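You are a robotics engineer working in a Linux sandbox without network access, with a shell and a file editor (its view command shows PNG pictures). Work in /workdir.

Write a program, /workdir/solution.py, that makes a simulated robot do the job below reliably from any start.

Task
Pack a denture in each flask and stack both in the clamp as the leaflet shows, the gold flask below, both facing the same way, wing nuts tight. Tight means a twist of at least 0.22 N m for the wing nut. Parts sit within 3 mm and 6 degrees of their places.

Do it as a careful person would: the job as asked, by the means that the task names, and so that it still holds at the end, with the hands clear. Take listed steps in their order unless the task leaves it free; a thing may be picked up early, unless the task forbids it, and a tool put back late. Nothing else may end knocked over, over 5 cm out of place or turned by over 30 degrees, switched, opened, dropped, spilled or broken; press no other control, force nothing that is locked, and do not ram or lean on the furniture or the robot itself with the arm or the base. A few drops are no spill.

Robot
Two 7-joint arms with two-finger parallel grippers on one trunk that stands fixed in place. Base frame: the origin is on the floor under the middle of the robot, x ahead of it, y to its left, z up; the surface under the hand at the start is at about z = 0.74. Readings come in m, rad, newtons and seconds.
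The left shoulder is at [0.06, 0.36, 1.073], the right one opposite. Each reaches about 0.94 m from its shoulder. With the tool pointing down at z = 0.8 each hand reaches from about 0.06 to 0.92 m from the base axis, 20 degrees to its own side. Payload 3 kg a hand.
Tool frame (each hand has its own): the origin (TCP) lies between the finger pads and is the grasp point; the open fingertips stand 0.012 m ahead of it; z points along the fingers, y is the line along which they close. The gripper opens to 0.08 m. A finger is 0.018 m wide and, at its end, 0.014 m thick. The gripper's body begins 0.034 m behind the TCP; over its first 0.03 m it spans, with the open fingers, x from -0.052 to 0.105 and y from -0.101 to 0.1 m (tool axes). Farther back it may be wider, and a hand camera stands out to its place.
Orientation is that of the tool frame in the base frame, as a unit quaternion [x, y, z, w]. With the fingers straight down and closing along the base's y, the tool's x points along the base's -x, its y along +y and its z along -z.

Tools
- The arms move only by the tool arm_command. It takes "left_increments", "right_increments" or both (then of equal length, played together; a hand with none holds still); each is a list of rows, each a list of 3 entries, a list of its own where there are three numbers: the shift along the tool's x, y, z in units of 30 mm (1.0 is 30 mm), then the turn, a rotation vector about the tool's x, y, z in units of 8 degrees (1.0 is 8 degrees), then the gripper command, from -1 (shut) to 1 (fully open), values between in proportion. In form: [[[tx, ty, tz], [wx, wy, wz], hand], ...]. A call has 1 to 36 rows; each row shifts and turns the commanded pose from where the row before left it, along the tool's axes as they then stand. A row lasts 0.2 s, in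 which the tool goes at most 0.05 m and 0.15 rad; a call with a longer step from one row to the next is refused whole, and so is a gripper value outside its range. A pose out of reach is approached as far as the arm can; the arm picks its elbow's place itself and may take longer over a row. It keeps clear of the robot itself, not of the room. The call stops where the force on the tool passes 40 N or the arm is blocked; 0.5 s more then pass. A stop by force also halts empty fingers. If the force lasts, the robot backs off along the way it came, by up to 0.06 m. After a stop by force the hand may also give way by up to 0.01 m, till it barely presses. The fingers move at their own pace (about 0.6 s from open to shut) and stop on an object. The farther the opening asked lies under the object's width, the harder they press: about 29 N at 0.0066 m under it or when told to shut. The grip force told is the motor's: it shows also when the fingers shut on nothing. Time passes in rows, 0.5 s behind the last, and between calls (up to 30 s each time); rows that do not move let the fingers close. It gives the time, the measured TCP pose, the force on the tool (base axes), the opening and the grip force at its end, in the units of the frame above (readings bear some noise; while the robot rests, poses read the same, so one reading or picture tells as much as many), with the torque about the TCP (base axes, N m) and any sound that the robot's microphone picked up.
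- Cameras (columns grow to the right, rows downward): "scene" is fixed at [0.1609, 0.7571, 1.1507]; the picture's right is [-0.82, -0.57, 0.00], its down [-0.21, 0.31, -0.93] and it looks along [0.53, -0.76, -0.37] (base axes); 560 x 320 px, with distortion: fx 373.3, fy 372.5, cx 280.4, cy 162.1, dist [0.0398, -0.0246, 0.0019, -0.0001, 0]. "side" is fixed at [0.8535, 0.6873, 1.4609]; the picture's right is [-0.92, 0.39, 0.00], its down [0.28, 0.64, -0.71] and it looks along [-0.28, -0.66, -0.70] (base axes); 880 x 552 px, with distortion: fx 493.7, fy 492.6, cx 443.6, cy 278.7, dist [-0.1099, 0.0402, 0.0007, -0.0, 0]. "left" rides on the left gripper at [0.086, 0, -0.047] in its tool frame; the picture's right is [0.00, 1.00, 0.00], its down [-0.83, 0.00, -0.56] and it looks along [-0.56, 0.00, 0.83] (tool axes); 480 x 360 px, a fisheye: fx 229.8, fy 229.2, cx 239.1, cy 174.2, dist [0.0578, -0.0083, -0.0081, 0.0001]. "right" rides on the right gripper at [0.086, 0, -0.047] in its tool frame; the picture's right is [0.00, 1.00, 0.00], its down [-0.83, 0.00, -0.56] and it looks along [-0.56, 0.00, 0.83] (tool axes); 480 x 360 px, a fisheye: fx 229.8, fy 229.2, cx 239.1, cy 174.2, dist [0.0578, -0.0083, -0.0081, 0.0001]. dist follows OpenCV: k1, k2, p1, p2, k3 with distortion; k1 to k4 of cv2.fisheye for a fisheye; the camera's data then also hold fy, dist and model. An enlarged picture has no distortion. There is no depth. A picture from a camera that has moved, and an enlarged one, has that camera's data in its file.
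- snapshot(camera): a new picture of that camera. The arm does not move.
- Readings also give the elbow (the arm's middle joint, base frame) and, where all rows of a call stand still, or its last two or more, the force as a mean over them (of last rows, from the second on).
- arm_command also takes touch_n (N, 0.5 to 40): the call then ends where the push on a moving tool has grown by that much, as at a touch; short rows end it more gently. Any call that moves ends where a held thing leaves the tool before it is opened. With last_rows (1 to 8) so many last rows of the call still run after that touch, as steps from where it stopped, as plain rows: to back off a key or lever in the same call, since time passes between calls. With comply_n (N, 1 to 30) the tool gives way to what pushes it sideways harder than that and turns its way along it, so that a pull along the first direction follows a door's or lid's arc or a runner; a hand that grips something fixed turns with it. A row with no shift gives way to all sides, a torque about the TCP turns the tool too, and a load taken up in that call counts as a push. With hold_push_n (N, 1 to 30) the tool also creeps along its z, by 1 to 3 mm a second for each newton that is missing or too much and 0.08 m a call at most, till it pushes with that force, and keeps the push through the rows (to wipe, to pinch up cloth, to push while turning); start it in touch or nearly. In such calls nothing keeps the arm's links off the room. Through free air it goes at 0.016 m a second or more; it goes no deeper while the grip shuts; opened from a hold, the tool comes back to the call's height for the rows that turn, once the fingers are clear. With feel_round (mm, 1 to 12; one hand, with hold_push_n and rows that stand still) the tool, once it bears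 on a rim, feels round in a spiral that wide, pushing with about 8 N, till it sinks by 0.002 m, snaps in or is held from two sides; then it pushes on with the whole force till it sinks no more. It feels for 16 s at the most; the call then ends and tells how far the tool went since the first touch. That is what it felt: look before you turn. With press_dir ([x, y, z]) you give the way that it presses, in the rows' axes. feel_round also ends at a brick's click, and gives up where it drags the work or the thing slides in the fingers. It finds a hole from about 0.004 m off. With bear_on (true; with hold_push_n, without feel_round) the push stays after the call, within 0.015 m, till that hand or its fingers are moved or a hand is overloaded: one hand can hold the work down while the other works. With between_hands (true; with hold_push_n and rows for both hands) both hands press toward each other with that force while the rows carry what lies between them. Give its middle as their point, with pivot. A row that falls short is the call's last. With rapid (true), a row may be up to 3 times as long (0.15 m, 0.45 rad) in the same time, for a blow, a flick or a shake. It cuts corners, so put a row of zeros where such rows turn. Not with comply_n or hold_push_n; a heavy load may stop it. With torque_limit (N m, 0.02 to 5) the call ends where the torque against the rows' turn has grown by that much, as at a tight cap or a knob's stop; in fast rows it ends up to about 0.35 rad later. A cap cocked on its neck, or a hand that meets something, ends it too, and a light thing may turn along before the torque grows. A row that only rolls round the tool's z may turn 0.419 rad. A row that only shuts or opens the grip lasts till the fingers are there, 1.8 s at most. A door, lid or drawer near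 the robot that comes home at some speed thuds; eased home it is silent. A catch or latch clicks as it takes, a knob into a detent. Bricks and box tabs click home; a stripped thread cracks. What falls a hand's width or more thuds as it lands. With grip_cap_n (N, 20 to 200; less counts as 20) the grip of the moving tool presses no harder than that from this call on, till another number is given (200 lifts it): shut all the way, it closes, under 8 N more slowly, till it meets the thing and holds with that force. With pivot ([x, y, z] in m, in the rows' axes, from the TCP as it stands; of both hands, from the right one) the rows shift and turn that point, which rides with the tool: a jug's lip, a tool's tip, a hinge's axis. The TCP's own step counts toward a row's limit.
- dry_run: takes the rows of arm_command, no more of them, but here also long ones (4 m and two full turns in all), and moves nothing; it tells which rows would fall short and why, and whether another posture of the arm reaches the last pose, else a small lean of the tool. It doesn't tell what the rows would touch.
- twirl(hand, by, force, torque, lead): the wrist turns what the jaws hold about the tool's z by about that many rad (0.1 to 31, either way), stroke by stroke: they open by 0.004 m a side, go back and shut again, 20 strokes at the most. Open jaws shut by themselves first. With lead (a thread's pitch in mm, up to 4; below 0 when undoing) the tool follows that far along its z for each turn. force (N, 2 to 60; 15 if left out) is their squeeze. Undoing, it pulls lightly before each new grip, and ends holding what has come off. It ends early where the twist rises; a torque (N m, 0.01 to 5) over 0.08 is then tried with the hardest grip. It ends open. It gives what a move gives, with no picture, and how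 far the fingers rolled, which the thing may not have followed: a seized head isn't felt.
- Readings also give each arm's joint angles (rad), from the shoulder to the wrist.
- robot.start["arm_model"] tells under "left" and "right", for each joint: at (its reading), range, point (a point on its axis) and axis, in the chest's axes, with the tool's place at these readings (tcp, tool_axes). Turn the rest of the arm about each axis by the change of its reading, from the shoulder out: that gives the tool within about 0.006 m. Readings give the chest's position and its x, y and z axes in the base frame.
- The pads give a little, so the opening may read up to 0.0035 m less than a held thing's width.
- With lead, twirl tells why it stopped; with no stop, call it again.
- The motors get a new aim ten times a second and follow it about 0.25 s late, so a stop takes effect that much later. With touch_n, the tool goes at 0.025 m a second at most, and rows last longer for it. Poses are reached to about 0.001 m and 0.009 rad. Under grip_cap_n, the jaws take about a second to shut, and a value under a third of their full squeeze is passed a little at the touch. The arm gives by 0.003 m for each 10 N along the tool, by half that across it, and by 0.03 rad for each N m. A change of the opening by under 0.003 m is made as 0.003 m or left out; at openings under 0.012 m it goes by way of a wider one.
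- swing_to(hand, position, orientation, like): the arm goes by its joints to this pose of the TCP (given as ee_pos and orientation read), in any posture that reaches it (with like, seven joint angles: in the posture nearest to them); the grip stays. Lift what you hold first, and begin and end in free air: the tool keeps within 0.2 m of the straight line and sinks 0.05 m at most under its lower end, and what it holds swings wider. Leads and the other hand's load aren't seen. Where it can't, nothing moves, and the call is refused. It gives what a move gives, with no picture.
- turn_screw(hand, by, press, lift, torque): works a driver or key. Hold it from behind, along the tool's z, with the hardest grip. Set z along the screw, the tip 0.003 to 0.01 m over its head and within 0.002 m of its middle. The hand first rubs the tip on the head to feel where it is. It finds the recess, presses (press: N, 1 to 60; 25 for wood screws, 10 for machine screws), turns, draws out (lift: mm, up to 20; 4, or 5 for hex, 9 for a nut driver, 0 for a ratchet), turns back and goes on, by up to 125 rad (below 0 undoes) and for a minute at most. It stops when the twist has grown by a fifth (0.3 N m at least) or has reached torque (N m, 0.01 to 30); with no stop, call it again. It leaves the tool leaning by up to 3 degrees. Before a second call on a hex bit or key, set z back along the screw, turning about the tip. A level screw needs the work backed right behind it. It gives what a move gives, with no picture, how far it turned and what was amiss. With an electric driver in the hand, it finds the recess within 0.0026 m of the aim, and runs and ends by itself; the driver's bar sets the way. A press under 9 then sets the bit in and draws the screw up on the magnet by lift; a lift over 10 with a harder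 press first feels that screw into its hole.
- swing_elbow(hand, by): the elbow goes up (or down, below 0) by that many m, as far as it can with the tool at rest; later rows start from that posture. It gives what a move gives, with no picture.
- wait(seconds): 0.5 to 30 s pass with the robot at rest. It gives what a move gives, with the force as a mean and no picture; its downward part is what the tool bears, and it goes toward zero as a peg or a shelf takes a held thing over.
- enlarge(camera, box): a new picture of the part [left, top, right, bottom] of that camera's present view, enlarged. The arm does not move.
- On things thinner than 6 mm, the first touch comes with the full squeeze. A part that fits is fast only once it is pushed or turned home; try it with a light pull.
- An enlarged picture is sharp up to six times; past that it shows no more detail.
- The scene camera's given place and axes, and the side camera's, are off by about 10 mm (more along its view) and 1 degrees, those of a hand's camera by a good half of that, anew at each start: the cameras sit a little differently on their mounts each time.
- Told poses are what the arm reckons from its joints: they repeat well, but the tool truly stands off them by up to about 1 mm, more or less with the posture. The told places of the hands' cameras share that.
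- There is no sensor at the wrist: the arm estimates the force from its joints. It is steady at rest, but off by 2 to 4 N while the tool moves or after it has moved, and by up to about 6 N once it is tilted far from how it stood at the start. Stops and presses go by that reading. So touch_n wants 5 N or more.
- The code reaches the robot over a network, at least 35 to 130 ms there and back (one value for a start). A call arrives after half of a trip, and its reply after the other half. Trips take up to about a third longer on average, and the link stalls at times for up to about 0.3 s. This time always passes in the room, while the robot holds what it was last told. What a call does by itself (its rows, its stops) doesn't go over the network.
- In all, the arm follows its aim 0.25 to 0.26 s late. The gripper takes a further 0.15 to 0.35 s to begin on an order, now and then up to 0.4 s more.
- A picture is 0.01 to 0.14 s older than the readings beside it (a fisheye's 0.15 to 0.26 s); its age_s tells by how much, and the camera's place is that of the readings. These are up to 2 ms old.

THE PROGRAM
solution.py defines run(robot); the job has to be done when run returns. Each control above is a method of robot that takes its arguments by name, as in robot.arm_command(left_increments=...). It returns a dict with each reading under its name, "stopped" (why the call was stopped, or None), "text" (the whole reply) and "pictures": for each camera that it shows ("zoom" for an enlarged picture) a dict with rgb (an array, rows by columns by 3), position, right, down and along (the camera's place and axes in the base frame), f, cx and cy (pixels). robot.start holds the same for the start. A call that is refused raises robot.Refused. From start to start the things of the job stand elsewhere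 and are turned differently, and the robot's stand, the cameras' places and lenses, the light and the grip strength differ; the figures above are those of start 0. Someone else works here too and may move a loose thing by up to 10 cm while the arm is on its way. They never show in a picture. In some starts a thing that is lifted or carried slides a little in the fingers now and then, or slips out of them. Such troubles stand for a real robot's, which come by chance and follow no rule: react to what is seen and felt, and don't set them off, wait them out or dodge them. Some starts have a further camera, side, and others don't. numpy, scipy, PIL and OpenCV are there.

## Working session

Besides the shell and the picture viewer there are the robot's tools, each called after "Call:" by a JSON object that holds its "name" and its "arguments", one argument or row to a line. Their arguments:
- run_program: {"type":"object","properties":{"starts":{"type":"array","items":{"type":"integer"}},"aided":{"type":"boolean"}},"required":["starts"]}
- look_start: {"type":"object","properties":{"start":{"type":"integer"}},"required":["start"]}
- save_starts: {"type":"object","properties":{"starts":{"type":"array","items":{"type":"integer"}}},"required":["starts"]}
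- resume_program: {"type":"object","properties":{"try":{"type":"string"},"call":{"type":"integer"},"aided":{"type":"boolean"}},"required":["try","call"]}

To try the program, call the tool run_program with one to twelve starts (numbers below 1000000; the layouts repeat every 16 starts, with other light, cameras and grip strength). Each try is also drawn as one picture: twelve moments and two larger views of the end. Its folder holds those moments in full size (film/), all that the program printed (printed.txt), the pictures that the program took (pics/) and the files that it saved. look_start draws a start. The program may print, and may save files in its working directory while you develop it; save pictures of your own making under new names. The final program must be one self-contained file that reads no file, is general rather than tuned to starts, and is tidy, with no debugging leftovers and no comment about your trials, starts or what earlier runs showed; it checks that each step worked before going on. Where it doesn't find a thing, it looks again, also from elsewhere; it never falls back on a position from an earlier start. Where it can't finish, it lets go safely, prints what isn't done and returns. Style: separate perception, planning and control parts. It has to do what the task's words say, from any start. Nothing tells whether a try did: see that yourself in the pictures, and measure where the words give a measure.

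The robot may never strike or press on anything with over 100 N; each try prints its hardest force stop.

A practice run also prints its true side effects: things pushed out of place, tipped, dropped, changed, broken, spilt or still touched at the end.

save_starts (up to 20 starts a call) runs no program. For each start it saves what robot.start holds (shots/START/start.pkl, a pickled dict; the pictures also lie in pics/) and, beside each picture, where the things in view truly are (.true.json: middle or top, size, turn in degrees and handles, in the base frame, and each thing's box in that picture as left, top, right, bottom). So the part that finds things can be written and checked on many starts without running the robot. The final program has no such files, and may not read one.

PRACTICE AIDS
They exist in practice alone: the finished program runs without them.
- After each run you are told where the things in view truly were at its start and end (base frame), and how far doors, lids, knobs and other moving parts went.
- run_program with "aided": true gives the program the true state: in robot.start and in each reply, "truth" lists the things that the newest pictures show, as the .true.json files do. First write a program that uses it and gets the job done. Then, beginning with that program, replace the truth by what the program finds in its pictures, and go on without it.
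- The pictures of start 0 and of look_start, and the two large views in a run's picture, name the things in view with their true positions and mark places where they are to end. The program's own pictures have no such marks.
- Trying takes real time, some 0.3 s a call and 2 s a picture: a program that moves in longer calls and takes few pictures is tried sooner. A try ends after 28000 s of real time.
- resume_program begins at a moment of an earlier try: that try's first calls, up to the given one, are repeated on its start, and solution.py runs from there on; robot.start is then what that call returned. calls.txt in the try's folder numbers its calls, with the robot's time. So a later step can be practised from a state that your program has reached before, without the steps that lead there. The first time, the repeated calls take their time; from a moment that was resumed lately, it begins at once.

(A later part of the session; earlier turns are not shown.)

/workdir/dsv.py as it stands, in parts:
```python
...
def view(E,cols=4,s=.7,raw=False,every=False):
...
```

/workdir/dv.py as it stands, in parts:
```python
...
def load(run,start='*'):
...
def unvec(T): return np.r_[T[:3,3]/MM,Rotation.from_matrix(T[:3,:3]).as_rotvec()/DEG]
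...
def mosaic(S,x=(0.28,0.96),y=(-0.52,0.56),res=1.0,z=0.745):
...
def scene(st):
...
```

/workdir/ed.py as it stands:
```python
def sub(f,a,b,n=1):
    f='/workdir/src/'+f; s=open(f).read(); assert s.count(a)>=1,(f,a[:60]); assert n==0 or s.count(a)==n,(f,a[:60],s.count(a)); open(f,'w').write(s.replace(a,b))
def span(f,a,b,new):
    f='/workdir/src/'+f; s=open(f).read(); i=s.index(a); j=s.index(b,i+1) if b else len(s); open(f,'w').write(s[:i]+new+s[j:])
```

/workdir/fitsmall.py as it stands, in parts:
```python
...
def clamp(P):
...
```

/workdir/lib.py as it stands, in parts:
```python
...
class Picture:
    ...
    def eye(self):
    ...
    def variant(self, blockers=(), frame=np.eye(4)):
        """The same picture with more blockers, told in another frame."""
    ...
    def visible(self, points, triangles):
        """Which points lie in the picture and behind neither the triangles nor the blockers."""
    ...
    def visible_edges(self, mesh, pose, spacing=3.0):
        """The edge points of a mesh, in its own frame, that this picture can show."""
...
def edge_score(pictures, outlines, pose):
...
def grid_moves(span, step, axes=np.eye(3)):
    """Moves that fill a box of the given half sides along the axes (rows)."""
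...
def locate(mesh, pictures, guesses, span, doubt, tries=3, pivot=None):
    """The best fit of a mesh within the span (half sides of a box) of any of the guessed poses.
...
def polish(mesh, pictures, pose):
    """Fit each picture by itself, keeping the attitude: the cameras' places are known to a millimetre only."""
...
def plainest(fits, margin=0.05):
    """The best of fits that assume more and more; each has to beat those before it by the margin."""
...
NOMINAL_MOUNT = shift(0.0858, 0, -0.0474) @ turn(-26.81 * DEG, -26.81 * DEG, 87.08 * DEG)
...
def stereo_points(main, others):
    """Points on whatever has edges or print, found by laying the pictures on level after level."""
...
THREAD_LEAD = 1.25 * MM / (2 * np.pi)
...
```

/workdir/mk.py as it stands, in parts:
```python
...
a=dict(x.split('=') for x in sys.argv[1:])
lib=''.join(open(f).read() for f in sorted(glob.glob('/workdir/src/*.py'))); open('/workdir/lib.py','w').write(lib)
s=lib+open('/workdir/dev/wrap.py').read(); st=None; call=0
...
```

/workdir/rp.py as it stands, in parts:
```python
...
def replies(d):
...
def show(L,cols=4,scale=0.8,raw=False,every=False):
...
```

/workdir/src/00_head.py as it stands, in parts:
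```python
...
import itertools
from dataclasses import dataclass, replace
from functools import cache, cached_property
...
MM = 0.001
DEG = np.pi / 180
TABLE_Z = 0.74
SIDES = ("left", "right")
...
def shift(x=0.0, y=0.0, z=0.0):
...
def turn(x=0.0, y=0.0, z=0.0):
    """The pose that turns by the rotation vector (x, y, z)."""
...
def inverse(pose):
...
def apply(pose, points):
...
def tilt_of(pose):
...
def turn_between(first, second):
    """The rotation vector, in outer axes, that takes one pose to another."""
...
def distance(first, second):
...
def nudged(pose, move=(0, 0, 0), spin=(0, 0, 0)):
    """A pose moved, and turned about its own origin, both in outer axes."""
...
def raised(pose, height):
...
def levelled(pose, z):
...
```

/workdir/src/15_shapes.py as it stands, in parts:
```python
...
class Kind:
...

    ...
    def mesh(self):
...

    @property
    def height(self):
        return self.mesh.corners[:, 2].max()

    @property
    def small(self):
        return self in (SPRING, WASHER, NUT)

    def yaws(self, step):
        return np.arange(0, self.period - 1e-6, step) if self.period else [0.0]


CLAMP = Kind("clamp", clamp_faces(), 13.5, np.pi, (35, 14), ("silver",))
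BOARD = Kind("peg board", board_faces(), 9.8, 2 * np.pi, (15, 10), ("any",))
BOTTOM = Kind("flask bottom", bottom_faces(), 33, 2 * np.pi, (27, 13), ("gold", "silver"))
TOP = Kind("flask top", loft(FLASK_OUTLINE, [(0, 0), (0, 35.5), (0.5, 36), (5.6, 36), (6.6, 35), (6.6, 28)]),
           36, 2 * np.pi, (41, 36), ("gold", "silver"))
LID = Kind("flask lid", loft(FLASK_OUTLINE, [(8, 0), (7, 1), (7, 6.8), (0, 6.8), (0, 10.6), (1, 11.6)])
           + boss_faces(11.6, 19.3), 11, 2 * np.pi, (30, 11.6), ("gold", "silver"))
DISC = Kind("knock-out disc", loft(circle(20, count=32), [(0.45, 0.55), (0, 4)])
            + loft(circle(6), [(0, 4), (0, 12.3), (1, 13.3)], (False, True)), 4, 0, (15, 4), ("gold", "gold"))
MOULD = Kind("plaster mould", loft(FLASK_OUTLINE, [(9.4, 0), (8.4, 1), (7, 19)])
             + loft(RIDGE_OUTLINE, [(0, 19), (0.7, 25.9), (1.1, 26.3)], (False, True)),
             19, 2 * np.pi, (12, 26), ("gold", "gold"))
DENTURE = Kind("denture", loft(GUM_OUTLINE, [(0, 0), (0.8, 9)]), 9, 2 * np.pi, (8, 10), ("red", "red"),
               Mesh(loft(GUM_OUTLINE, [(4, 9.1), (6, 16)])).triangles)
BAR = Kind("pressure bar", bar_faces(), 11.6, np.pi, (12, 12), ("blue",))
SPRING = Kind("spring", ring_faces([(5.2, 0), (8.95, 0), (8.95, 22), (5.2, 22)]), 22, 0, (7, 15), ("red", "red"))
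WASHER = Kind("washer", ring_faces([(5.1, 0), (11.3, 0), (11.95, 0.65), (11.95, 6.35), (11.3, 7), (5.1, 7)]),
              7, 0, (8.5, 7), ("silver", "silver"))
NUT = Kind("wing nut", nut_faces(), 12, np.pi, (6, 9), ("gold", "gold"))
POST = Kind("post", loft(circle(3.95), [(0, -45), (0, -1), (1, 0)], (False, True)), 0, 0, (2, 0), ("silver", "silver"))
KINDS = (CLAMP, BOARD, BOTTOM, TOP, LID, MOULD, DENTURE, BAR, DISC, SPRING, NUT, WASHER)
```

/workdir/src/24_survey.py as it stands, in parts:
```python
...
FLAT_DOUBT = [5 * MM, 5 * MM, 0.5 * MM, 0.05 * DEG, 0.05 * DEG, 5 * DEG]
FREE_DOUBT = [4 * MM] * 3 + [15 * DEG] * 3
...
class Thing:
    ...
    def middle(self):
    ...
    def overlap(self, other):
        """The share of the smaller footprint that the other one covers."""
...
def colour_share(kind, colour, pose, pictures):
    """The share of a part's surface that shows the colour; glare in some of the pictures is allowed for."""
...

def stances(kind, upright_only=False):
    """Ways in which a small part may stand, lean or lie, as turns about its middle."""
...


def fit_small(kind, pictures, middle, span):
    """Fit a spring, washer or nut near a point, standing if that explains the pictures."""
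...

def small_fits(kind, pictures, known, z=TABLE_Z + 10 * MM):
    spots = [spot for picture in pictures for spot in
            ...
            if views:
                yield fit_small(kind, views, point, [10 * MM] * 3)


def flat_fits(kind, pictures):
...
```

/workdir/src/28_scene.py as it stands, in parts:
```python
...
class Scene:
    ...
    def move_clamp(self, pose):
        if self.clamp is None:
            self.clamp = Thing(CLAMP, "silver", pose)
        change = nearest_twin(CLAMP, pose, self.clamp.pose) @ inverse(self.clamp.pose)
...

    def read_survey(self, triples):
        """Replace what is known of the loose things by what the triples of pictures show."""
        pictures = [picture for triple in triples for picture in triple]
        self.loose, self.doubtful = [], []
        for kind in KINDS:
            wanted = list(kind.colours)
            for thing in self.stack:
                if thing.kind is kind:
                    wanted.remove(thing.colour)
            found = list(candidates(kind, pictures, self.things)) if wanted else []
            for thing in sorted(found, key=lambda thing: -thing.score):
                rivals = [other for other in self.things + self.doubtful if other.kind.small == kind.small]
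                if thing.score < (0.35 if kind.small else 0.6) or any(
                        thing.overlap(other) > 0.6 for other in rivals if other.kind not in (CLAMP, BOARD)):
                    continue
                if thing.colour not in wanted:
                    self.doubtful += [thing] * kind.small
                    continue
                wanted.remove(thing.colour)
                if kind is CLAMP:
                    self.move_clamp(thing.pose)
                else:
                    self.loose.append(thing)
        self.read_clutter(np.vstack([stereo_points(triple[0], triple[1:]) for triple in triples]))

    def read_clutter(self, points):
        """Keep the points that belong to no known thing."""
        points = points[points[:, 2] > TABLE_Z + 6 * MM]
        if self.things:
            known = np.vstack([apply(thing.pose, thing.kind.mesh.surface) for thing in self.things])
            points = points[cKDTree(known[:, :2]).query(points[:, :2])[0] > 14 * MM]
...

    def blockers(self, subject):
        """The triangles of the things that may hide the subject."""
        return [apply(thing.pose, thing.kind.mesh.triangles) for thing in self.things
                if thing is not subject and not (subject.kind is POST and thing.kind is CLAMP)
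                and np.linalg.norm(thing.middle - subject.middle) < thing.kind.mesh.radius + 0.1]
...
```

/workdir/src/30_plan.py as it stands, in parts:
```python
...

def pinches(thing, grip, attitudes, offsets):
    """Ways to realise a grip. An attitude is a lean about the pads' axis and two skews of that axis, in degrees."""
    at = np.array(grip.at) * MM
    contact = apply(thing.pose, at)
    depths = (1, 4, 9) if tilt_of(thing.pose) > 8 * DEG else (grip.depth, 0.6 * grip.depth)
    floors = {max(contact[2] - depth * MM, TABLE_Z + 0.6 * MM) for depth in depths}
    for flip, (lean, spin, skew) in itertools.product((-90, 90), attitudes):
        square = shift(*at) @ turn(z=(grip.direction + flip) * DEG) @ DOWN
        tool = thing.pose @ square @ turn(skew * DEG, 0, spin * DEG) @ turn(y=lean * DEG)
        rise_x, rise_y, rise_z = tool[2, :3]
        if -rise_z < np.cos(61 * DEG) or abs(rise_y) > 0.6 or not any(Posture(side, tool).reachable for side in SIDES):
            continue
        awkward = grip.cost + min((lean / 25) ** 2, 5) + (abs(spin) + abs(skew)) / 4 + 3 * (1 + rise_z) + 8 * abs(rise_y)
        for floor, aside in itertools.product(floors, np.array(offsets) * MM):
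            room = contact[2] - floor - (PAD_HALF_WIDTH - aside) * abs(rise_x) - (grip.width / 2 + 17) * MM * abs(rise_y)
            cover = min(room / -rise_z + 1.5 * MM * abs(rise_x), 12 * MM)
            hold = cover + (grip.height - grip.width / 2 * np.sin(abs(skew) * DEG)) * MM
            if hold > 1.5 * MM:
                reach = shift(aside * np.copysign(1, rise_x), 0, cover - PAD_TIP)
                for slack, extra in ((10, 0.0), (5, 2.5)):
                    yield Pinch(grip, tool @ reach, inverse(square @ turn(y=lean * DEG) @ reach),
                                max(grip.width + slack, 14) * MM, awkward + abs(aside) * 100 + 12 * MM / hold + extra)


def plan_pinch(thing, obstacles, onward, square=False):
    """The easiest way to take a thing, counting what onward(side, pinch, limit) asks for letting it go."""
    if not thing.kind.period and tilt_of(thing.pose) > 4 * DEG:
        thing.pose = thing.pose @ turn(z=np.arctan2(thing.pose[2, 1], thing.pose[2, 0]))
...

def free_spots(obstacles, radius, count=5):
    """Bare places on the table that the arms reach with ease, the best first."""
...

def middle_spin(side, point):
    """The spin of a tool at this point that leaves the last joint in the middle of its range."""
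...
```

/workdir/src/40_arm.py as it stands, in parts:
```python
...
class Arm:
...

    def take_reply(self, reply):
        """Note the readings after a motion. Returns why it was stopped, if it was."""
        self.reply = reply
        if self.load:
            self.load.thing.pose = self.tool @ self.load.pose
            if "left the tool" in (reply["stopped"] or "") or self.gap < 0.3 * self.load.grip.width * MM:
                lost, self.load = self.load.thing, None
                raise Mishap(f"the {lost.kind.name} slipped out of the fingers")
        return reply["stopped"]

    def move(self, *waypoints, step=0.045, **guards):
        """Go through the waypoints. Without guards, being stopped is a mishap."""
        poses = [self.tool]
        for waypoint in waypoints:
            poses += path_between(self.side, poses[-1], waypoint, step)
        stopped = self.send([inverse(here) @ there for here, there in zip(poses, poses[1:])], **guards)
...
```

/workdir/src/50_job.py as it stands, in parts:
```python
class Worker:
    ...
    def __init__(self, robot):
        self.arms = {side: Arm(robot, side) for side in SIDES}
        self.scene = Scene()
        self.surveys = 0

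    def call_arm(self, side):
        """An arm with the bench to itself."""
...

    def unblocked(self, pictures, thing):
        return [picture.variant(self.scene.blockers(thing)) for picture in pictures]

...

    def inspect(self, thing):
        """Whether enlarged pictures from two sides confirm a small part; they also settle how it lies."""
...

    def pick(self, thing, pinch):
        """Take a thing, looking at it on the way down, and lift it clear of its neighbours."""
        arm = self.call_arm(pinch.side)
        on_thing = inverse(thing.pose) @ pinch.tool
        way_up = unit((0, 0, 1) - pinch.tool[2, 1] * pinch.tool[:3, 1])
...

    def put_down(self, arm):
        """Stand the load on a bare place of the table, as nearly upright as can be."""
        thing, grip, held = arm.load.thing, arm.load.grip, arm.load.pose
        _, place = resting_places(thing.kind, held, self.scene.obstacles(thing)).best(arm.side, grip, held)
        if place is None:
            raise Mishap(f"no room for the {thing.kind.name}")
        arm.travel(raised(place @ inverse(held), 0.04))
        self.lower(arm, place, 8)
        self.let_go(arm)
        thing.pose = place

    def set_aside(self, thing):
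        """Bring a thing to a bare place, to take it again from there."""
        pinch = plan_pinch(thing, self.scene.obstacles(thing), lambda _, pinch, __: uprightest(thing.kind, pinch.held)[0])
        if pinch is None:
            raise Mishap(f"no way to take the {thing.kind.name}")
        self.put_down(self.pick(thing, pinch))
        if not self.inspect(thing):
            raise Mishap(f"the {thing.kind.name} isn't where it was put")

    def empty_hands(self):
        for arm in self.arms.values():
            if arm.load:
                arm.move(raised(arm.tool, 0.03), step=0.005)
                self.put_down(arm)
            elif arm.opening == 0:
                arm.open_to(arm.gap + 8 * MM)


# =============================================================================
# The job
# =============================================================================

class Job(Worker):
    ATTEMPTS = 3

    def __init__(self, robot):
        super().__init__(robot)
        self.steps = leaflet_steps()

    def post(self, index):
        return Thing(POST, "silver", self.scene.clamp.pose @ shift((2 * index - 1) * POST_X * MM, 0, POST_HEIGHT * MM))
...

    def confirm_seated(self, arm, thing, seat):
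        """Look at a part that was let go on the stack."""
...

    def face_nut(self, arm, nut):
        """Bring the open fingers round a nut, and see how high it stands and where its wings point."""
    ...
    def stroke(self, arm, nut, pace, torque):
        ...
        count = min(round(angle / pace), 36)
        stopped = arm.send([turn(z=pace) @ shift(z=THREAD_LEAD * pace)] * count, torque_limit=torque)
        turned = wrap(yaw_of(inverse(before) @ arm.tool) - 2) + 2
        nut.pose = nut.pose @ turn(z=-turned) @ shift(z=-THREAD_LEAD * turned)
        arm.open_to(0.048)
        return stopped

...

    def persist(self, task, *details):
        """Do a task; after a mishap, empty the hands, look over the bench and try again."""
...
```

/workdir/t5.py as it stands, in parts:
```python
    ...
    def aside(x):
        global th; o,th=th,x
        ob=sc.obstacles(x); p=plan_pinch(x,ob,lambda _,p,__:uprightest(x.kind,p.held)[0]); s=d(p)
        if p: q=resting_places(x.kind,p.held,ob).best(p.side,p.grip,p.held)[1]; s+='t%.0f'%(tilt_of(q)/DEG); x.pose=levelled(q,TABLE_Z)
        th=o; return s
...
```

```bash
cd /workdir && cat > tmp/e1.py <<'E'
import sys; sys.path.insert(0,'/workdir')
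from ed import *
# ---- planner
span('30_plan.py','def pinches(','def plan_pinch(','''def pinches(thing, grip, attitudes, offsets):
    """Ways to realise a grip. An attitude is a lean about the pads' axis and two skews of that axis, in degrees."""
    at = np.array(grip.at) * MM
    ground = thing.pose if thing.kind.small else shift(z=TABLE_Z)       # a large part has floors of its own
    depths = (1, 4, 9) if tilt_of(ground) > 8 * DEG else (grip.depth, 0.6 * grip.depth)
    depths = {min(depth * MM, apply(ground, at)[2] - TABLE_Z - 0.6 * MM) for depth in depths}
    for flip, (lean, spin, skew) in itertools.product((-90, 90), attitudes):
        square = shift(*at) @ turn(z=(grip.direction + flip) * DEG) @ DOWN
        on_thing = square @ turn(skew * DEG, 0, spin * DEG) @ turn(y=lean * DEG)
        tool = thing.pose @ on_thing
        rise_x, rise_y, rise_z = (ground @ on_thing)[2, :3]
        if max(rise_z, tool[2, 2]) > -np.cos(61 * DEG) or abs(rise_y) > 0.6 \\
                or not any(Posture(side, tool).reachable for side in SIDES):
            continue
        awkward = grip.cost + min((lean / 25) ** 2, 5) + (abs(spin) + abs(skew)) / 4 + 3 * (1 + rise_z) + 8 * abs(rise_y)
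        for depth, aside in itertools.product(depths, np.array(offsets) * MM):
            room = depth - (PAD_HALF_WIDTH - aside) * abs(rise_x) - (grip.width / 2 + 17) * MM * abs(rise_y)
            cover = min(room / -rise_z + 1.5 * MM * abs(rise_x), 12 * MM)
            hold = cover + (grip.height - grip.width / 2 * np.sin(abs(skew) * DEG)) * MM
            if hold > 1.5 * MM:
                reach = shift(aside * np.copysign(1, rise_x), 0, cover - PAD_TIP)
                for slack, extra in ((10, 0.0), (5, 2.5)):
                    yield Pinch(grip, tool @ reach, inverse(square @ turn(y=lean * DEG) @ reach),
                                max(grip.width + slack, 14) * MM, awkward + abs(aside) * 100 + 12 * MM / hold + extra)


''')
span('30_plan.py','def free_spots(','def middle_spin(','''def free_spots(side, obstacles, radius, count=5):
    """Bare places on the table that an arm reaches with ease, the best first."""
    spots = grid_moves((0.16, 0.2), 0.02, np.eye(3)[:2]) + (0.55, 0.14 * OUTWARD[side], TABLE_Z)
    room = cKDTree(obstacles[:, :2]).query(spots[:, :2])[0] - radius
    headroom = cKDTree(obstacles[obstacles[:, 2] > TABLE_Z + 0.05, :2]).query(spots[:, :2])[0]
    merit = np.minimum(room, 0.04) + 0.5 * np.minimum(headroom, 0.14) - 0.15 * np.maximum(abs(spots[:, 1]), 0.08)
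    usable = room > min(0.008, room.max() - MM)
    chosen = []
    for spot in spots[usable][np.argsort(-merit[usable])]:
        if len(chosen) < count and all(np.linalg.norm(spot - other) > 0.11 for other in chosen):
            chosen.append(spot)
    return chosen


def landings(kind, grip, held):
    """Poses over the origin in which a part held so can be let go on a table, with costs; the uprightest first."""
    hand = np.vstack([HAND_CORNERS, box_corners(finger_boxes(release_opening(grip)))])
    options = []
    for lean in np.arange(-60, 61, 2.5):
        tool = DOWN @ turn(y=lean * DEG)
        pose = tool @ held
        foot, lowest = apply(pose, kind.mesh.corners)[:, 2].min(), apply(tool, hand)[:, 2].min() - 0.1 * MM
        options.append((shift(*-apply(pose, kind.mesh.middle)[:2], -min(foot, lowest)) @ pose,
                        tilt_of(pose) / DEG / 3 + (lean / 40) ** 2 + 300 * max(foot - lowest, 0)))
    return sorted(options, key=lambda option: option[1])


def resting_places(side, kind, grip, held, obstacles):
    """Where a part held so can be stood on the table."""
    spots = free_spots(side, obstacles, kind.mesh.radius + 0.01)
    return Places([(shift(*spot) @ turn(z=yaw * DEG) @ pose, 3 * cost + 0.4 * rank)
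                   for pose, cost in landings(kind, grip, held)[:20]
                   for rank, spot in enumerate(spots) for yaw in range(0, 360, 30)], obstacles, 0)


''')
# ---- perception
span('24_survey.py','def stances(','def small_fits(','''def stances(kind, tilts):
    """A part's attitudes, as turns about its middle; tilts are (degrees, number of directions) pairs."""
    turns = [turn(z=way) @ turn(x=tilt * DEG) @ turn(z=yaw - way) for tilt, count in tilts
             for way in np.arange(count) * 2 * np.pi / count for yaw in kind.yaws((15 if kind.small else 8) * DEG)]
    return [way @ shift(*-kind.mesh.middle) for way in turns]


def odd_stances(kind):
    """Ways in which a part may lean or lie."""
    if kind is NUT:
        return stances(NUT, [(22, 6)]) + [turn(z=way * DEG) @ turn(x=tilt * DEG) @ shift(*-NUT.mesh.middle)
                                          for way in range(0, 360, 15) for tilt in (105, 180)]
    tilts = {WASHER: [(20, 6), (38, 10), (55, 12)], SPRING: [(20, 6), (90, 24)], DISC: [(18, 6), (36, 10)]}
    return stances(kind, tilts.get(kind, [(13, 6), (27, 10)]))


def fit_anyhow(kind, pictures, middle, span):
    """Fit a part near a point, standing upright if that explains the pictures."""
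    upright = locate(kind.mesh, pictures, [shift(*middle) @ way for way in stances(kind, [(0, 1)])], span,
                     FREE_DOUBT[:3] + [0.05 * DEG] * 2 + FREE_DOUBT[5:], tries=2)
    if upright.score > 0.8:
        return upright
    other = locate(kind.mesh, pictures, [shift(*middle) @ way for way in odd_stances(kind)], span, FREE_DOUBT, tries=4)
    leaning = tilt_of(other.pose) > (6 if kind.small else 3.5) * DEG
    return other if other.score > upright.score + (0.03 if kind.small else 0.06) and leaning else upright


def shows_through(cover, thing, pictures):
    """How well the pictures confirm those edges of a thing that a cover would hide."""
    outlines = []
    for picture in pictures:
        outline = picture.visible_edges(thing.kind.mesh, thing.pose)
        covered = ~picture.visible(apply(thing.pose, outline[0]), apply(cover.pose, cover.kind.mesh.triangles))
        outlines.append([part[covered] for part in outline])
    return edge_score(pictures, outlines, thing.pose)


''')
sub('24_survey.py','fit_small(kind, views','fit_anyhow(kind, views')
sub('15_shapes.py','(35, 14), ("silver",))','(35, 14), ("any",))')
sub('28_scene.py','Thing(CLAMP, "silver", pose)','Thing(CLAMP, "any", pose)')
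span('28_scene.py','    def read_survey(','    def read_clutter(','''    def read_survey(self, triples):
        """Replace what is known of the clamp's place and the loose things by what the triples of pictures show."""
        pictures = [picture for triple in triples for picture in triple]
        self.loose, self.doubtful = [], []
        self.read_clamp(pictures)
        for kind in KINDS:
            wanted = list(kind.colours)
            for thing in self.stack:
                if thing.kind is kind:
                    wanted.remove(thing.colour)
            found = list(candidates(kind, pictures, self.things)) if wanted else []
            for thing in sorted(found, key=lambda thing: -thing.score):
                rivals = [other for other in self.things + self.doubtful if other.kind.small == kind.small]
                if thing.score < (0.35 if kind.small else 0.6) or any(thing.overlap(other) > 0.6 for other in rivals):
                    continue
                if thing.colour in wanted:
                    wanted.remove(thing.colour)
                    self.loose.append(thing)
                elif kind.small:
                    self.doubtful.append(thing)
        self.read_clutter(np.vstack([stereo_points(triple[0], triple[1:]) for triple in triples]))

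    def read_clamp(self, pictures):
        loaded = replace(CLAMP, screens=[triangle for thing in self.stack for triangle in
                                         apply(inverse(self.clamp.pose) @ thing.pose, thing.kind.mesh.triangles)])
        fits = [fit for fit in flat_fits(loaded, pictures) if fit.score > 0.55]
        if fits:
            self.move_clamp(grounded(max(fits, key=lambda fit: fit.score).pose))

''')
sub('15_shapes.py','KINDS = (CLAMP, BOARD,','KINDS = (BOARD,')
# ---- arm
span('40_arm.py','    def take_reply(','    def move(','''    def take_reply(self, reply):
        """Note the readings after a motion. Returns why it was stopped, if it was."""
        self.reply = reply
        if self.load:
            thing = self.load.thing
            thing.pose = self.tool @ self.load.pose
            if self.gap < min(0.3 * self.load.grip.width, 2.5) * MM:
                self.load = None
                raise Mishap(f"the {thing.kind.name} slipped out of the fingers")
            if "left the tool" in (reply["stopped"] or ""):
                self.send([np.eye(4)] * 6)
                raise Mishap(f"the {thing.kind.name} slid in the fingers")
        return reply["stopped"]

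''')
# ---- job
span('50_job.py','    def inspect(','    def pick(','''    def view(self, point, radius):
        """Enlarged pictures of a place from two sides."""
        arm = self.call_arm("left" if point[1] > 0 else "right")
        arm.opening = 0.08
        x, y, _ = point - shoulder_of(arm.side)
        pictures = []
        for aside in (-0.05, 0.05):
            arm.travel(shift(*shoulder_of(arm.side)[:2], 1.01) @ turn(z=np.arctan2(y, x))
                       @ shift(np.clip(np.hypot(x, y) + 0.02, 0.34, 0.74), aside) @ DOWN)
            pictures.append(arm.look(point[None], radius))
        return pictures

    def inspect(self, thing, span=8 * MM):
        """Whether a close look confirms a part near its place; it also settles how the part lies."""
        pictures = self.view(thing.middle, thing.kind.mesh.radius + span + 12 * MM)
        fit = fit_anyhow(thing.kind, self.unblocked(pictures, thing), thing.middle, (span, span, min(span, 20 * MM)))
        fit = polish(thing.kind.mesh, self.unblocked(pictures, thing), fit.pose)
        found = replace(thing, pose=grounded(fit.pose))
        beneath = [shows_through(found, other, self.unblocked(pictures, other, thing))
                   for other in self.scene.things if other is not thing and other.overlap(found) > 0.3]
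        if fit.score < max([0.5, *beneath]) + 0.05 or colour_share(thing.kind, thing.colour, fit.pose, pictures) < 0.25:
            return False
        thing.pose = found.pose
        return True

''')
sub('50_job.py','''    def unblocked(self, pictures, thing):
        return [picture.variant(self.scene.blockers(thing)) for picture in pictures]''','''    def unblocked(self, pictures, thing, absent=None):
        return [picture.variant(self.scene.blockers(thing, absent)) for picture in pictures]''')
sub('28_scene.py','def blockers(self, subject):','def blockers(self, subject, absent=None):')
sub('28_scene.py','if thing is not subject and not (subject','if thing not in (subject, absent) and not (subject')
span('50_job.py','    def put_down(','# ====','''    def put_down(self, arm):
        """Stand the load on a bare place of the table, as nearly upright as can be."""
        thing, grip, held = arm.load.thing, arm.load.grip, arm.load.pose
        _, place = resting_places(arm.side, thing.kind, grip, held, self.scene.obstacles(thing)).best(arm.side, grip, held)
        if place is None:
            raise Mishap(f"no room for the {thing.kind.name}")
        arm.travel(raised(place @ inverse(held), 0.06))
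        self.lower(arm, place, 8)
        self.let_go(arm)
        thing.pose = place

    def set_aside(self, thing):
        """Bring a thing to a bare place, to take it again from there."""
        pinch = plan_pinch(thing, self.scene.obstacles(thing),
                           lambda side, pinch, limit: landings(thing.kind, pinch.grip, pinch.held)[0][1])
        if pinch is None:
            raise Mishap(f"no way to take the {thing.kind.name}")
        self.put_down(self.pick(thing, pinch))
        if not self.inspect(thing, 20 * MM):
            raise Mishap(f"the {thing.kind.name} isn't where it was put")

    def empty_hands(self):
        for arm in self.arms.values():
            if arm.load:
                arm.move(raised(arm.tool, 0.03), step=0.005)
                with suppress(Mishap):
                    self.check_load(arm)
                self.put_down(arm)
            elif arm.opening == 0:
                arm.open_to(arm.gap + 8 * MM)


''')
sub('00_head.py','from dataclasses','from contextlib import suppress\nfrom dataclasses')
sub('50_job.py','''        self.surveys = 0
''','''        self.surveys = 0
        self.handled = None         # the thing that was reached for last
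''')
sub('50_job.py','''        arm = self.call_arm(pinch.side)
        on_thing''','''        arm, self.handled = self.call_arm(pinch.side), thing
        on_thing''')
sub('50_job.py','ATTEMPTS = 3','ATTEMPTS = 5')
sub('50_job.py','''        self.arms = {side''','''        self.robot = robot
        self.arms = {side''')
span('50_job.py','    def confirm_seated(','    def face_nut(','''    def book_if_seated(self, thing, step):
        """Count a part to the stack if it lies in its seat."""
        seat = nearest_twin(thing.kind if self.scene.stack else CLAMP, self.seat_of(step), thing.pose)
        if distance(thing.pose, seat) > (6 if step.posts else 4) * MM or np.linalg.norm(turn_between(thing.pose, seat)) > \\
                (12 if thing.kind.small else 5) * DEG:
            return False
        thing.pose = levelled(thing.pose, seat[2, 3])
        self.scene.loose.remove(thing)
        self.scene.stack.append(thing)
        return True

    def look_back(self, arm, thing, seat):
        """See how a part lies that was let go on the stack."""
        thing.pose = seat
        pictures = [arm.look_at(thing)]
        arm.move(raised(arm.tool, 0.06))
        pictures = self.unblocked(pictures + [arm.look_at(thing)], thing)
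        fits = [locate(thing.kind.mesh, pictures, [seat], [4 * MM] * 3, doubt) for doubt in (FLAT_DOUBT, FREE_DOUBT)]
        fit = plainest([polish(thing.kind.mesh, pictures, fit.pose) for fit in fits], 0.08)
        if fit.score < 0.4:
            raise Mishap(f"the {thing.kind.name} doesn't show in its seat")
        thing.pose = fit.pose

    def fit_part(self, step):
        arm, twist = self.fetch(step)
        thing = arm.load.thing
        aim = self.aim_at_posts if step.posts else self.aim_at_stack
        target = aim(arm, step, twist)
        self.insert(arm, target)
        self.let_go(arm)
        self.look_back(arm, thing, target if step.posts else nearest_twin(CLAMP, self.seat_of(step), target))
        if not self.book_if_seated(thing, step):
            raise Mishap(f"the {thing.kind.name} isn't seated")

''')
span('50_job.py','    def persist(',None,'''    @property
    def step(self):
        return self.steps[len(self.scene.stack)] if len(self.scene.stack) < len(self.steps) else None

    def retrieve(self, thing):
        """Look for the part last handled where it would have come to rest. Returns whether it is there."""
        on_clamp = thing.overlap(self.scene.clamp) > 0.3 and thing.kind is self.step.kind
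        for floor in [self.seat_of(self.step)[2, 3]] * on_clamp + [TABLE_Z]:
            thing.pose = raised(thing.pose, floor + thing.kind.mesh.middle[2] + 15 * MM - thing.middle[2])
            if self.inspect(thing, 30 * MM):
                if on_clamp and not self.book_if_seated(thing, self.step):
                    self.set_aside(thing)
                return True
        return False

    def recover(self, thorough):
        self.empty_hands()
        if not (self.handled in self.scene.loose and self.retrieve(self.handled)) or thorough:
            self.survey()

    def advance(self):
        """Do the next thing that is due."""
        for side, arm in self.arms.items():
            if arm.mount is NOMINAL_MOUNT:
                self.call_arm(side).calibrate()
        if not self.surveys:
            self.survey()
        if self.step:
            self.fit_part(self.step)
        else:
            self.tighten()
            self.done = True

    def work(self):
        """Go through the leaflet; after a mishap, empty the hands, look again and retry."""
        troubles, shaken = Counter(), False
        while not self.done and troubles[len(self.scene.stack)] < self.ATTEMPTS:
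            try:
                if shaken and self.surveys:
                    self.recover(thorough=troubles[len(self.scene.stack)] > 1)
                shaken = False
                self.advance()
            except (Mishap, self.robot.Refused) as mishap:
                print(f"Trouble: {mishap}.")
                troubles[len(self.scene.stack)] += 1
                shaken = True

    def withdraw(self):
        for move in (self.empty_hands, *(arm.park for arm in self.arms.values())):
            with suppress(Mishap, self.robot.Refused):
                move()

    def report(self):
        if self.done:
            return "Both flasks are packed and clamped, and the wing nuts are tight."
        missing = [f"fit the {step.colour} {step.kind.name}" for step in self.steps[len(self.scene.stack):]]
        return f"Not done: {', '.join(missing + ['tighten the wing nuts'])}."


def run(robot):
    job = Job(robot)
    job.work()
    job.withdraw()
    print(job.report())
''')
sub('50_job.py','''        self.steps = leaflet_steps()
''','''        self.steps = leaflet_steps()
        self.done = False
''')
sub('00_head.py','from contextlib','from collections import Counter\nfrom contextlib')
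E
python tmp/e1.py && sed -i 's/lambda _,p,__:uprightest(x.kind,p.held)\[0\]/lambda _,p,__:landings(x.kind,p.grip,p.held)[0][1]/; s/resting_places(x.kind,p.held,ob)/resting_places(p.side,x.kind,p.grip,p.held,ob)/' t5.py && python mk.py && grep -n "fit_small\|uprightest(\|confirm_seated" src/*.py *.py dev/*.py | grep -v "^lib\|^solution" | cut -c1-120
export OMP_NUM_THREADS=1; (python t5.py 13 8 12 > tmp/a.txt 2>&1 &  python t5.py 15 11 14 > tmp/b.txt 2>&1; wait); cat tmp/a.txt tmp/b.txt; cat t4.py; grep -h "STOP" runs/023*/log.txt | head -3; python - <<'E'
import sys; sys.path.insert(0,'/workdir')
import pickle,glob
S=set()
for f in glob.glob('/workdir/runs/02[134]*/replies.pkl'):
    f=open(f,'rb')
    while 1:
        try: n,name,kw,r=pickle.load(f)
        except EOFError: break
        if r.get('stopped'): S.add(''.join(c for c in r['stopped'] if not c.isdigit()))
print(*S,sep='\n')
E
```

```text
t9.py:7:        ob=sc.obstacles(x); p=plan_pinch(x,ob,lambda _,p,__:uprightest(x.kind,p.held)[0])
t9.py:10:            c,q=uprightest(x.kind,p.held); print('  ',c,unvec(q)); R=resting_places(x.kind,p.held,ob); print(' 
Traceback (most recent call last):
  File "/workdir/t5.py", line 4, in <module>
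    J=Job.__new__(Job); sc=J.scene=scene(st); out=[]; t=time.time()
                                   ~~~~~^^^^
  File "/workdir/dv.py", line 62, in scene
    T,cl=pickle.load(open(f'/workdir/tmp/scene{st}.pkl','rb')); sc=Scene(); T=[Thing(KINDS[k],c,p,s) for k,c,p,s in T]; sc.clamp=T[0]; sc.loose=T[1:]; sc.clutter=cl; return sc
                                                                                     ~~~~~^^^
IndexError: tuple index out of range
Traceback (most recent call last):
  File "/workdir/t5.py", line 4, in <module>
    J=Job.__new__(Job); sc=J.scene=scene(st); out=[]; t=time.time()
                                   ~~~~~^^^^
  File "/workdir/dv.py", line 62, in scene
    T,cl=pickle.load(open(f'/workdir/tmp/scene{st}.pkl','rb')); sc=Scene(); T=[Thing(KINDS[k],c,p,s) for k,c,p,s in T]; sc.clamp=T[0]; sc.loose=T[1:]; sc.clutter=cl; return sc
                                                                                     ~~~~~^^^
IndexError: tuple index out of range
from dv import *
import sys
for st in map(int,sys.argv[1:]):
    S=survey(st); sc=Scene(); t=time.time(); sc.read_survey([S[i:i+3] for i in range(0,36,3)]); T=truth(st); out=[];err=[]
    for c in sc.things+sc.doubtful:
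        m=[x for x in T if c.kind.name.split()[-1] in x['name'] and np.hypot(*(c.middle-x['centre'])[:2])<.01 and ('gold' not in x['name'] or c.colour=='gold')]
        if c.kind.small: out.append(f"{'?'*(c in sc.doubtful)}{c.kind.name[:2]}{c.score:.2f}({c.middle[0]:.2f},{c.middle[1]:.2f},{(c.pose[2,3]-.74)*1000:.0f})t{tilt_of(c.pose)/DEG:.0f}")
        elif m: err.append((c.score,np.hypot(*(c.middle-m[0]['centre'])[:2])*1000,abs(wrap(yaw_of(c.pose)-m[0]['yaw']*DEG,c.kind.period or 1e-9))/DEG))
    err=np.array(err); print(st,f'{time.time()-t:.0f}s n={len(err)} min={err[:,0].min():.2f} err',err[:,1:].max(0).round(1),*out,flush=True)
    pack=lambda L:[(KINDS.index(t.kind),t.colour,t.pose,t.score) for t in L]
    pickle.dump((pack(sc.things),sc.clutter),open(f'tmp/scene{st}.pkl','wb'))
stopped in row  (left hand): the force on the tool changed by as much as was asked; the commanded pose now lies on the row's line, as far along as the tool got
stopped in row  (left hand): the held thing left the tool; the commanded pose is now the measured one
stopped in row  (right hand): the torque grew by the amount asked; the commanded pose is now the measured one
stopped in row  (right hand): the force on the tool changed by as much as was asked; the commanded pose now lies on the row's line, as far along as the tool got
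stopped in row  (right hand): the arm was blocked; the commanded pose is now the measured one
stopped in row  (right hand): it sank and bears again, or is held from two sides; the commanded pose is now the measured one
stopped in row  (left hand): the force on the tool passed its limit at  N (the readings are from after the stop); the commanded pose is now the measured one
```

```bash
cd /workdir && sed -i 's/Thing(KINDS\[k\]/Thing(((CLAMP,)+KINDS)[k]/' dv.py && sed -i 's/(KINDS.index(t.kind)/(((CLAMP,)+KINDS).index(t.kind)/' t4.py && python - <<'E'
import sys; sys.path.insert(0,'/workdir')
from ed import *
sub('50_job.py','''        stopped = arm.send([turn(z=pace) @ shift(z=THREAD_LEAD * pace)] * count, torque_limit=torque)
''','''        arm.send([turn(z=pace) @ shift(z=THREAD_LEAD * pace)] * count, torque_limit=torque)
        resisted = "torque" in (arm.reply["stopped"] or "")
''')
sub('50_job.py','''        arm.open_to(0.048)
        return stopped''','''        arm.open_to(0.048)
        return resisted''')
E
python mk.py; export OMP_NUM_THREADS=1; (python t5.py 13 8 12 > tmp/a.txt 2>&1 &  python t5.py 15 11 14 > tmp/b.txt 2>&1; wait); cat tmp/a.txt tmp/b.txt;  (python t4.py 13 > tmp/a.txt 2>&1 &  python t4.py 15 > tmp/b.txt 2>&1; wait); cat tmp/a.txt tmp/b.txt; cat rp.py
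```

```text
13 33s den(798,157):Dl9/22t1>l3/0 bar(746,16):l23/50 spr(845,18):DNONE>NONE spr(853,82):l11/33s14 was(793,81):Dl22/6s7t2>l2/0 nut(790,-83):Dr27/50s7t28>l2/0
8 6s den(826,160):l10/5 dis(827,234):Rl4/12t0 l3/0 den(846,-193):Dr6/22t1>l2/0 bar(733,-32):r19/45 nut(783,91):Dl6/22t0>l1/0
12 5s den(743,232):l9/22 bar(706,70):l20/50 nut(496,15):Dr2/0t0>l2/0
15 15s bar(756,14):r21/40 spr(855,-50):r10/36s7 was(855,-6):DNONE>NONE nut(853,131):Dl19/53s7t8>l2/0
11 8s dis(571,-82):r9/22 bar(653,54):l19/45 nut(797,-125):Dr4/22t1>r2/0 nut(814,97):Dl5/10t0>l2/0
14 5s dis(873,378):l9/35 den(794,-73):r17/50 dis(861,-193):r11/20
13 24s n=14 min=0.00 err [1.7 1.1] sp0.89(0.85,0.02,12)t0 sp0.89(0.85,0.08,12)t0 wi0.76(0.79,-0.08,10)t102 wi0.69(0.49,-0.00,0)t0 wa0.73(0.90,0.34,0)t0 wa0.71(0.79,0.08,7)t49 ?wi0.39(0.91,0.00,0)t26 ?wi0.39(0.72,0.44,20)t170 ?wi0.37(0.71,0.40,22)t177
15 23s n=14 min=0.00 err [1.1 0.8] sp0.95(0.78,-0.14,0)t0 sp0.90(0.86,-0.05,9)t0 wi0.71(0.55,-0.06,0)t0 wi0.64(0.85,0.13,0)t0 wa0.87(0.86,-0.01,10)t0 wa0.77(0.88,0.28,0)t0 ?wi0.40(0.71,0.44,23)t173 ?wi0.39(0.91,-0.01,-2)t26 ?wi0.37(0.72,0.40,21)t176 ?wa0.58(0.76,0.48,15)t0
"""replay(run dir, state glob or None, upto call): re-runs a try offline; returns (module, list of locate calls)"""
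import sys,glob,pickle,types,cv2,numpy as np,io,contextlib
from mont import mont
def replies(d):
    f=open(d+'/replies.pkl','rb'); out=[]
    while True:
        try: out.append(pickle.load(f))
        except Exception: return out
def dec(r): return dict(r,pictures={c:dict(p,rgb=cv2.imdecode(p['rgb'],1)) for c,p in r['pictures'].items()})
def replay(d,first=0,last=1e9,new=False,quiet=True):
    d=glob.glob('/workdir/runs/'+d)[0]; m=types.ModuleType('sol'); sys.modules['sol']=m; src=open(d+'/solution.py').read()
    if new: src=open('/workdir/lib.py').read()+src[src.index('\n# ---------------- dev wrapper'):]
    exec(compile(src,'sol','exec'),m.__dict__); R={n:(name,r) for n,name,kw,r in replies(d)}
    class Fake(m._Rec):
        def __init__(s,n): s.n=n; s.f=None; s.t=0; s.Refused=KeyboardInterrupt; s.start=dec(R[min(R)][1])
        def __getattr__(s,name):
            def call(**kw):
                s.n+=1
                if s.n not in R or s.n>last or R[s.n][0]!=name: raise m._Stop
                return dec(R[s.n][1])
            return call
    states=[(int(f[:-4].split('_')[-1]),f) for f in glob.glob(d+'/state_*.pkl')]; n,f=max([s for s in states if s[0]<=first],default=(0,None))
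    L=[]; m._HOOK[0]=lambda *a:L.append(a) if a[0]>=first else None; m._trace(); rec=m._R[0]=Fake(n)
    with contextlib.redirect_stdout(io.StringIO() if quiet else sys.stdout):
        try:
            m.job=m._loads(open(f,'rb').read(),rec) if f else m.Job(rec)
            m._resume(m.job)
        except (m._Stop,m.Mishap): pass
    return m,L
def show(L,cols=4,scale=0.8,raw=False,every=False):
    from dv import draw
    ims=[];lab=[]
    for n,name,mesh,pics,g,a,k,fit in L:
        for p in (pics if every else pics[-1:]):
            ims.append(draw(p,[] if raw else [(mesh,fit.pose)],k=1 if scale<=1 else 2)); lab.append('%d %s %.2f'%(n,name,fit.score))
    mont(ims,cols,'/workdir/tmp/m.png',scale if scale<=1 else scale/2,lab)
if __name__=='__main__':
    a=dict(x.split('=') for x in sys.argv[4:]); m,L=replay(sys.argv[1],int(sys.argv[2]),int(sys.argv[3]),'new' in a,'v' not in a)
    show(L,int(a.get('cols',4)),float(a.get('s',.75)),'raw' in a,'all' in a)
```

```bash
cd /workdir && cat > t9.py <<'E'
from dv import *
import sys
st=int(sys.argv[1]); xy=np.array(eval(sys.argv[2]))/1000
def test(label,drop,move=(0,0,0),spin=0):
    sc=scene(st); x=min(sc.loose,key=lambda t:np.linalg.norm(t.middle[:2]-xy)+(not t.kind.small))
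    sc.loose=[t for t in sc.loose if t is x or not drop(t)]; sc.clamp.pose=nudged(sc.clamp.pose,move,(0,0,spin*DEG))
    t=time.time(); ob=sc.obstacles(x); p=plan_pinch(x,ob,lambda _,p,__:landings(x.kind,p.grip,p.held)[0][1])
    print(st,label, p and (p.side,round(p.cost,1),'lean %.0f'%(np.arccos(-p.tool[2,2])/DEG),'skew %.0f'%(np.linalg.norm(turn_between(x.pose,p.tool@p.held))/DEG),p.tool[:3,2]),'%.0fs'%(time.time()-t),flush=True)
big=lambda t:not t.kind.small and t.kind is not BOARD
print(unvec(scene(st).clamp.pose))
test('all gone',lambda t:t.kind is not BOARD)
for m in ((0,.04,0),(0,-.04,0),(-.04,0,0),(0,2,0)): test(m,big,m)
E
export OMP_NUM_THREADS=1; (python t9.py 13 845,18 > tmp/a.txt 2>&1 &  python t9.py 15 855,-6 > tmp/b.txt 2>&1; wait); cat tmp/a.txt tmp/b.txt; python - <<'E'
from dv import *
M=[mosaic(survey(st),x=(0.58,0.96),y=(-0.2,0.2),res=0.6,z=0.752) for st in (13,15)]
cv2.imwrite('tmp/m.png',np.hstack(M))
E
```

```text
[650.071  22.628 740.      0.      0.     87.948]
13 all gone ('left', np.float64(19.6), 'lean 51', 'skew 14', array([ 0.357, -0.695, -0.624])) 5s
13 (0, 0.04, 0) ('right', np.float64(22.0), 'lean 55', 'skew 7', array([ 0.77 ,  0.289, -0.569])) 5s
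13 (0, -0.04, 0) ('left', np.float64(12.0), 'lean 40', 'skew 0', array([ 0.328, -0.553, -0.766])) 3s
13 (-0.04, 0, 0) ('left', np.float64(5.1), 'lean 25', 'skew 0', array([ 0.369, -0.207, -0.906])) 2s
13 (0, 2, 0) ('left', np.float64(5.6), 'lean 35', 'skew 0', array([ 0.556, -0.142, -0.819])) 0s
[648.598  22.754 740.      0.      0.     83.008]
15 all gone None 2s
15 (0, 0.04, 0) None 2s
15 (0, -0.04, 0) None 2s
15 (-0.04, 0, 0) None 2s
15 (0, 2, 0) ('left', np.float64(13.1), 'lean 45', 'skew 7', array([ 0.63 , -0.321, -0.707])) 2s
```

View /workdir/tmp/m.png

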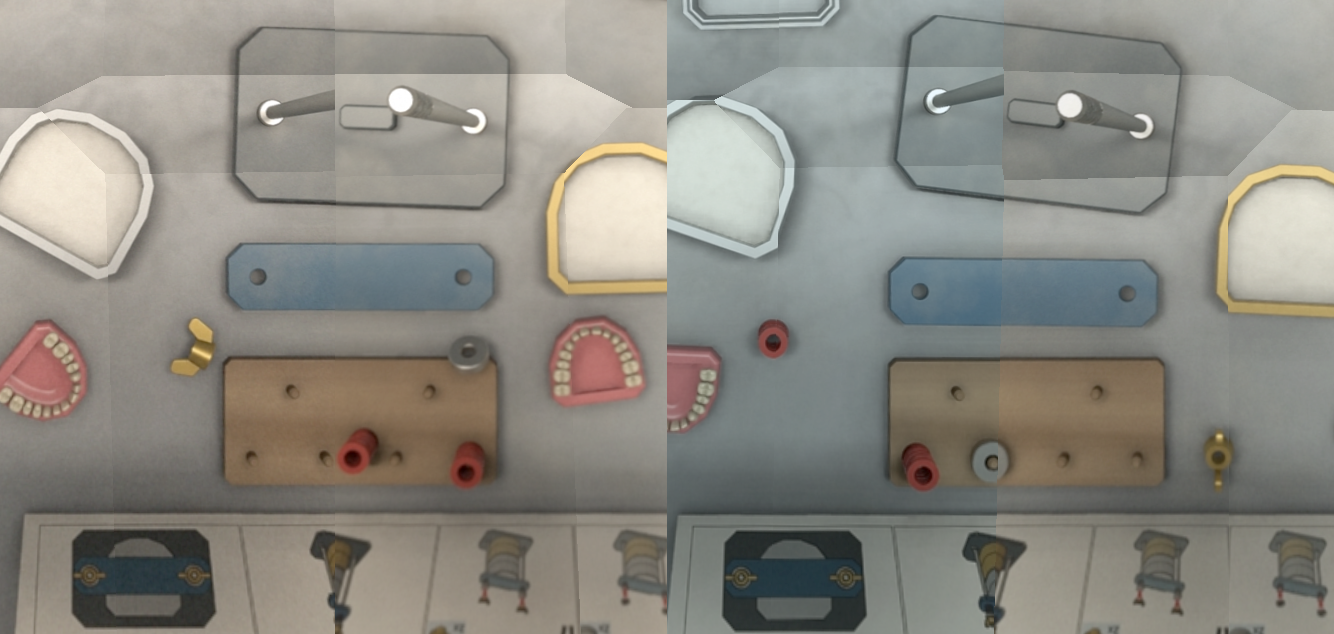

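```bash
cd /workdir && python mk.py && python -m pyflakes lib.py 2>/dev/null | head
```

```text
(no output)
```

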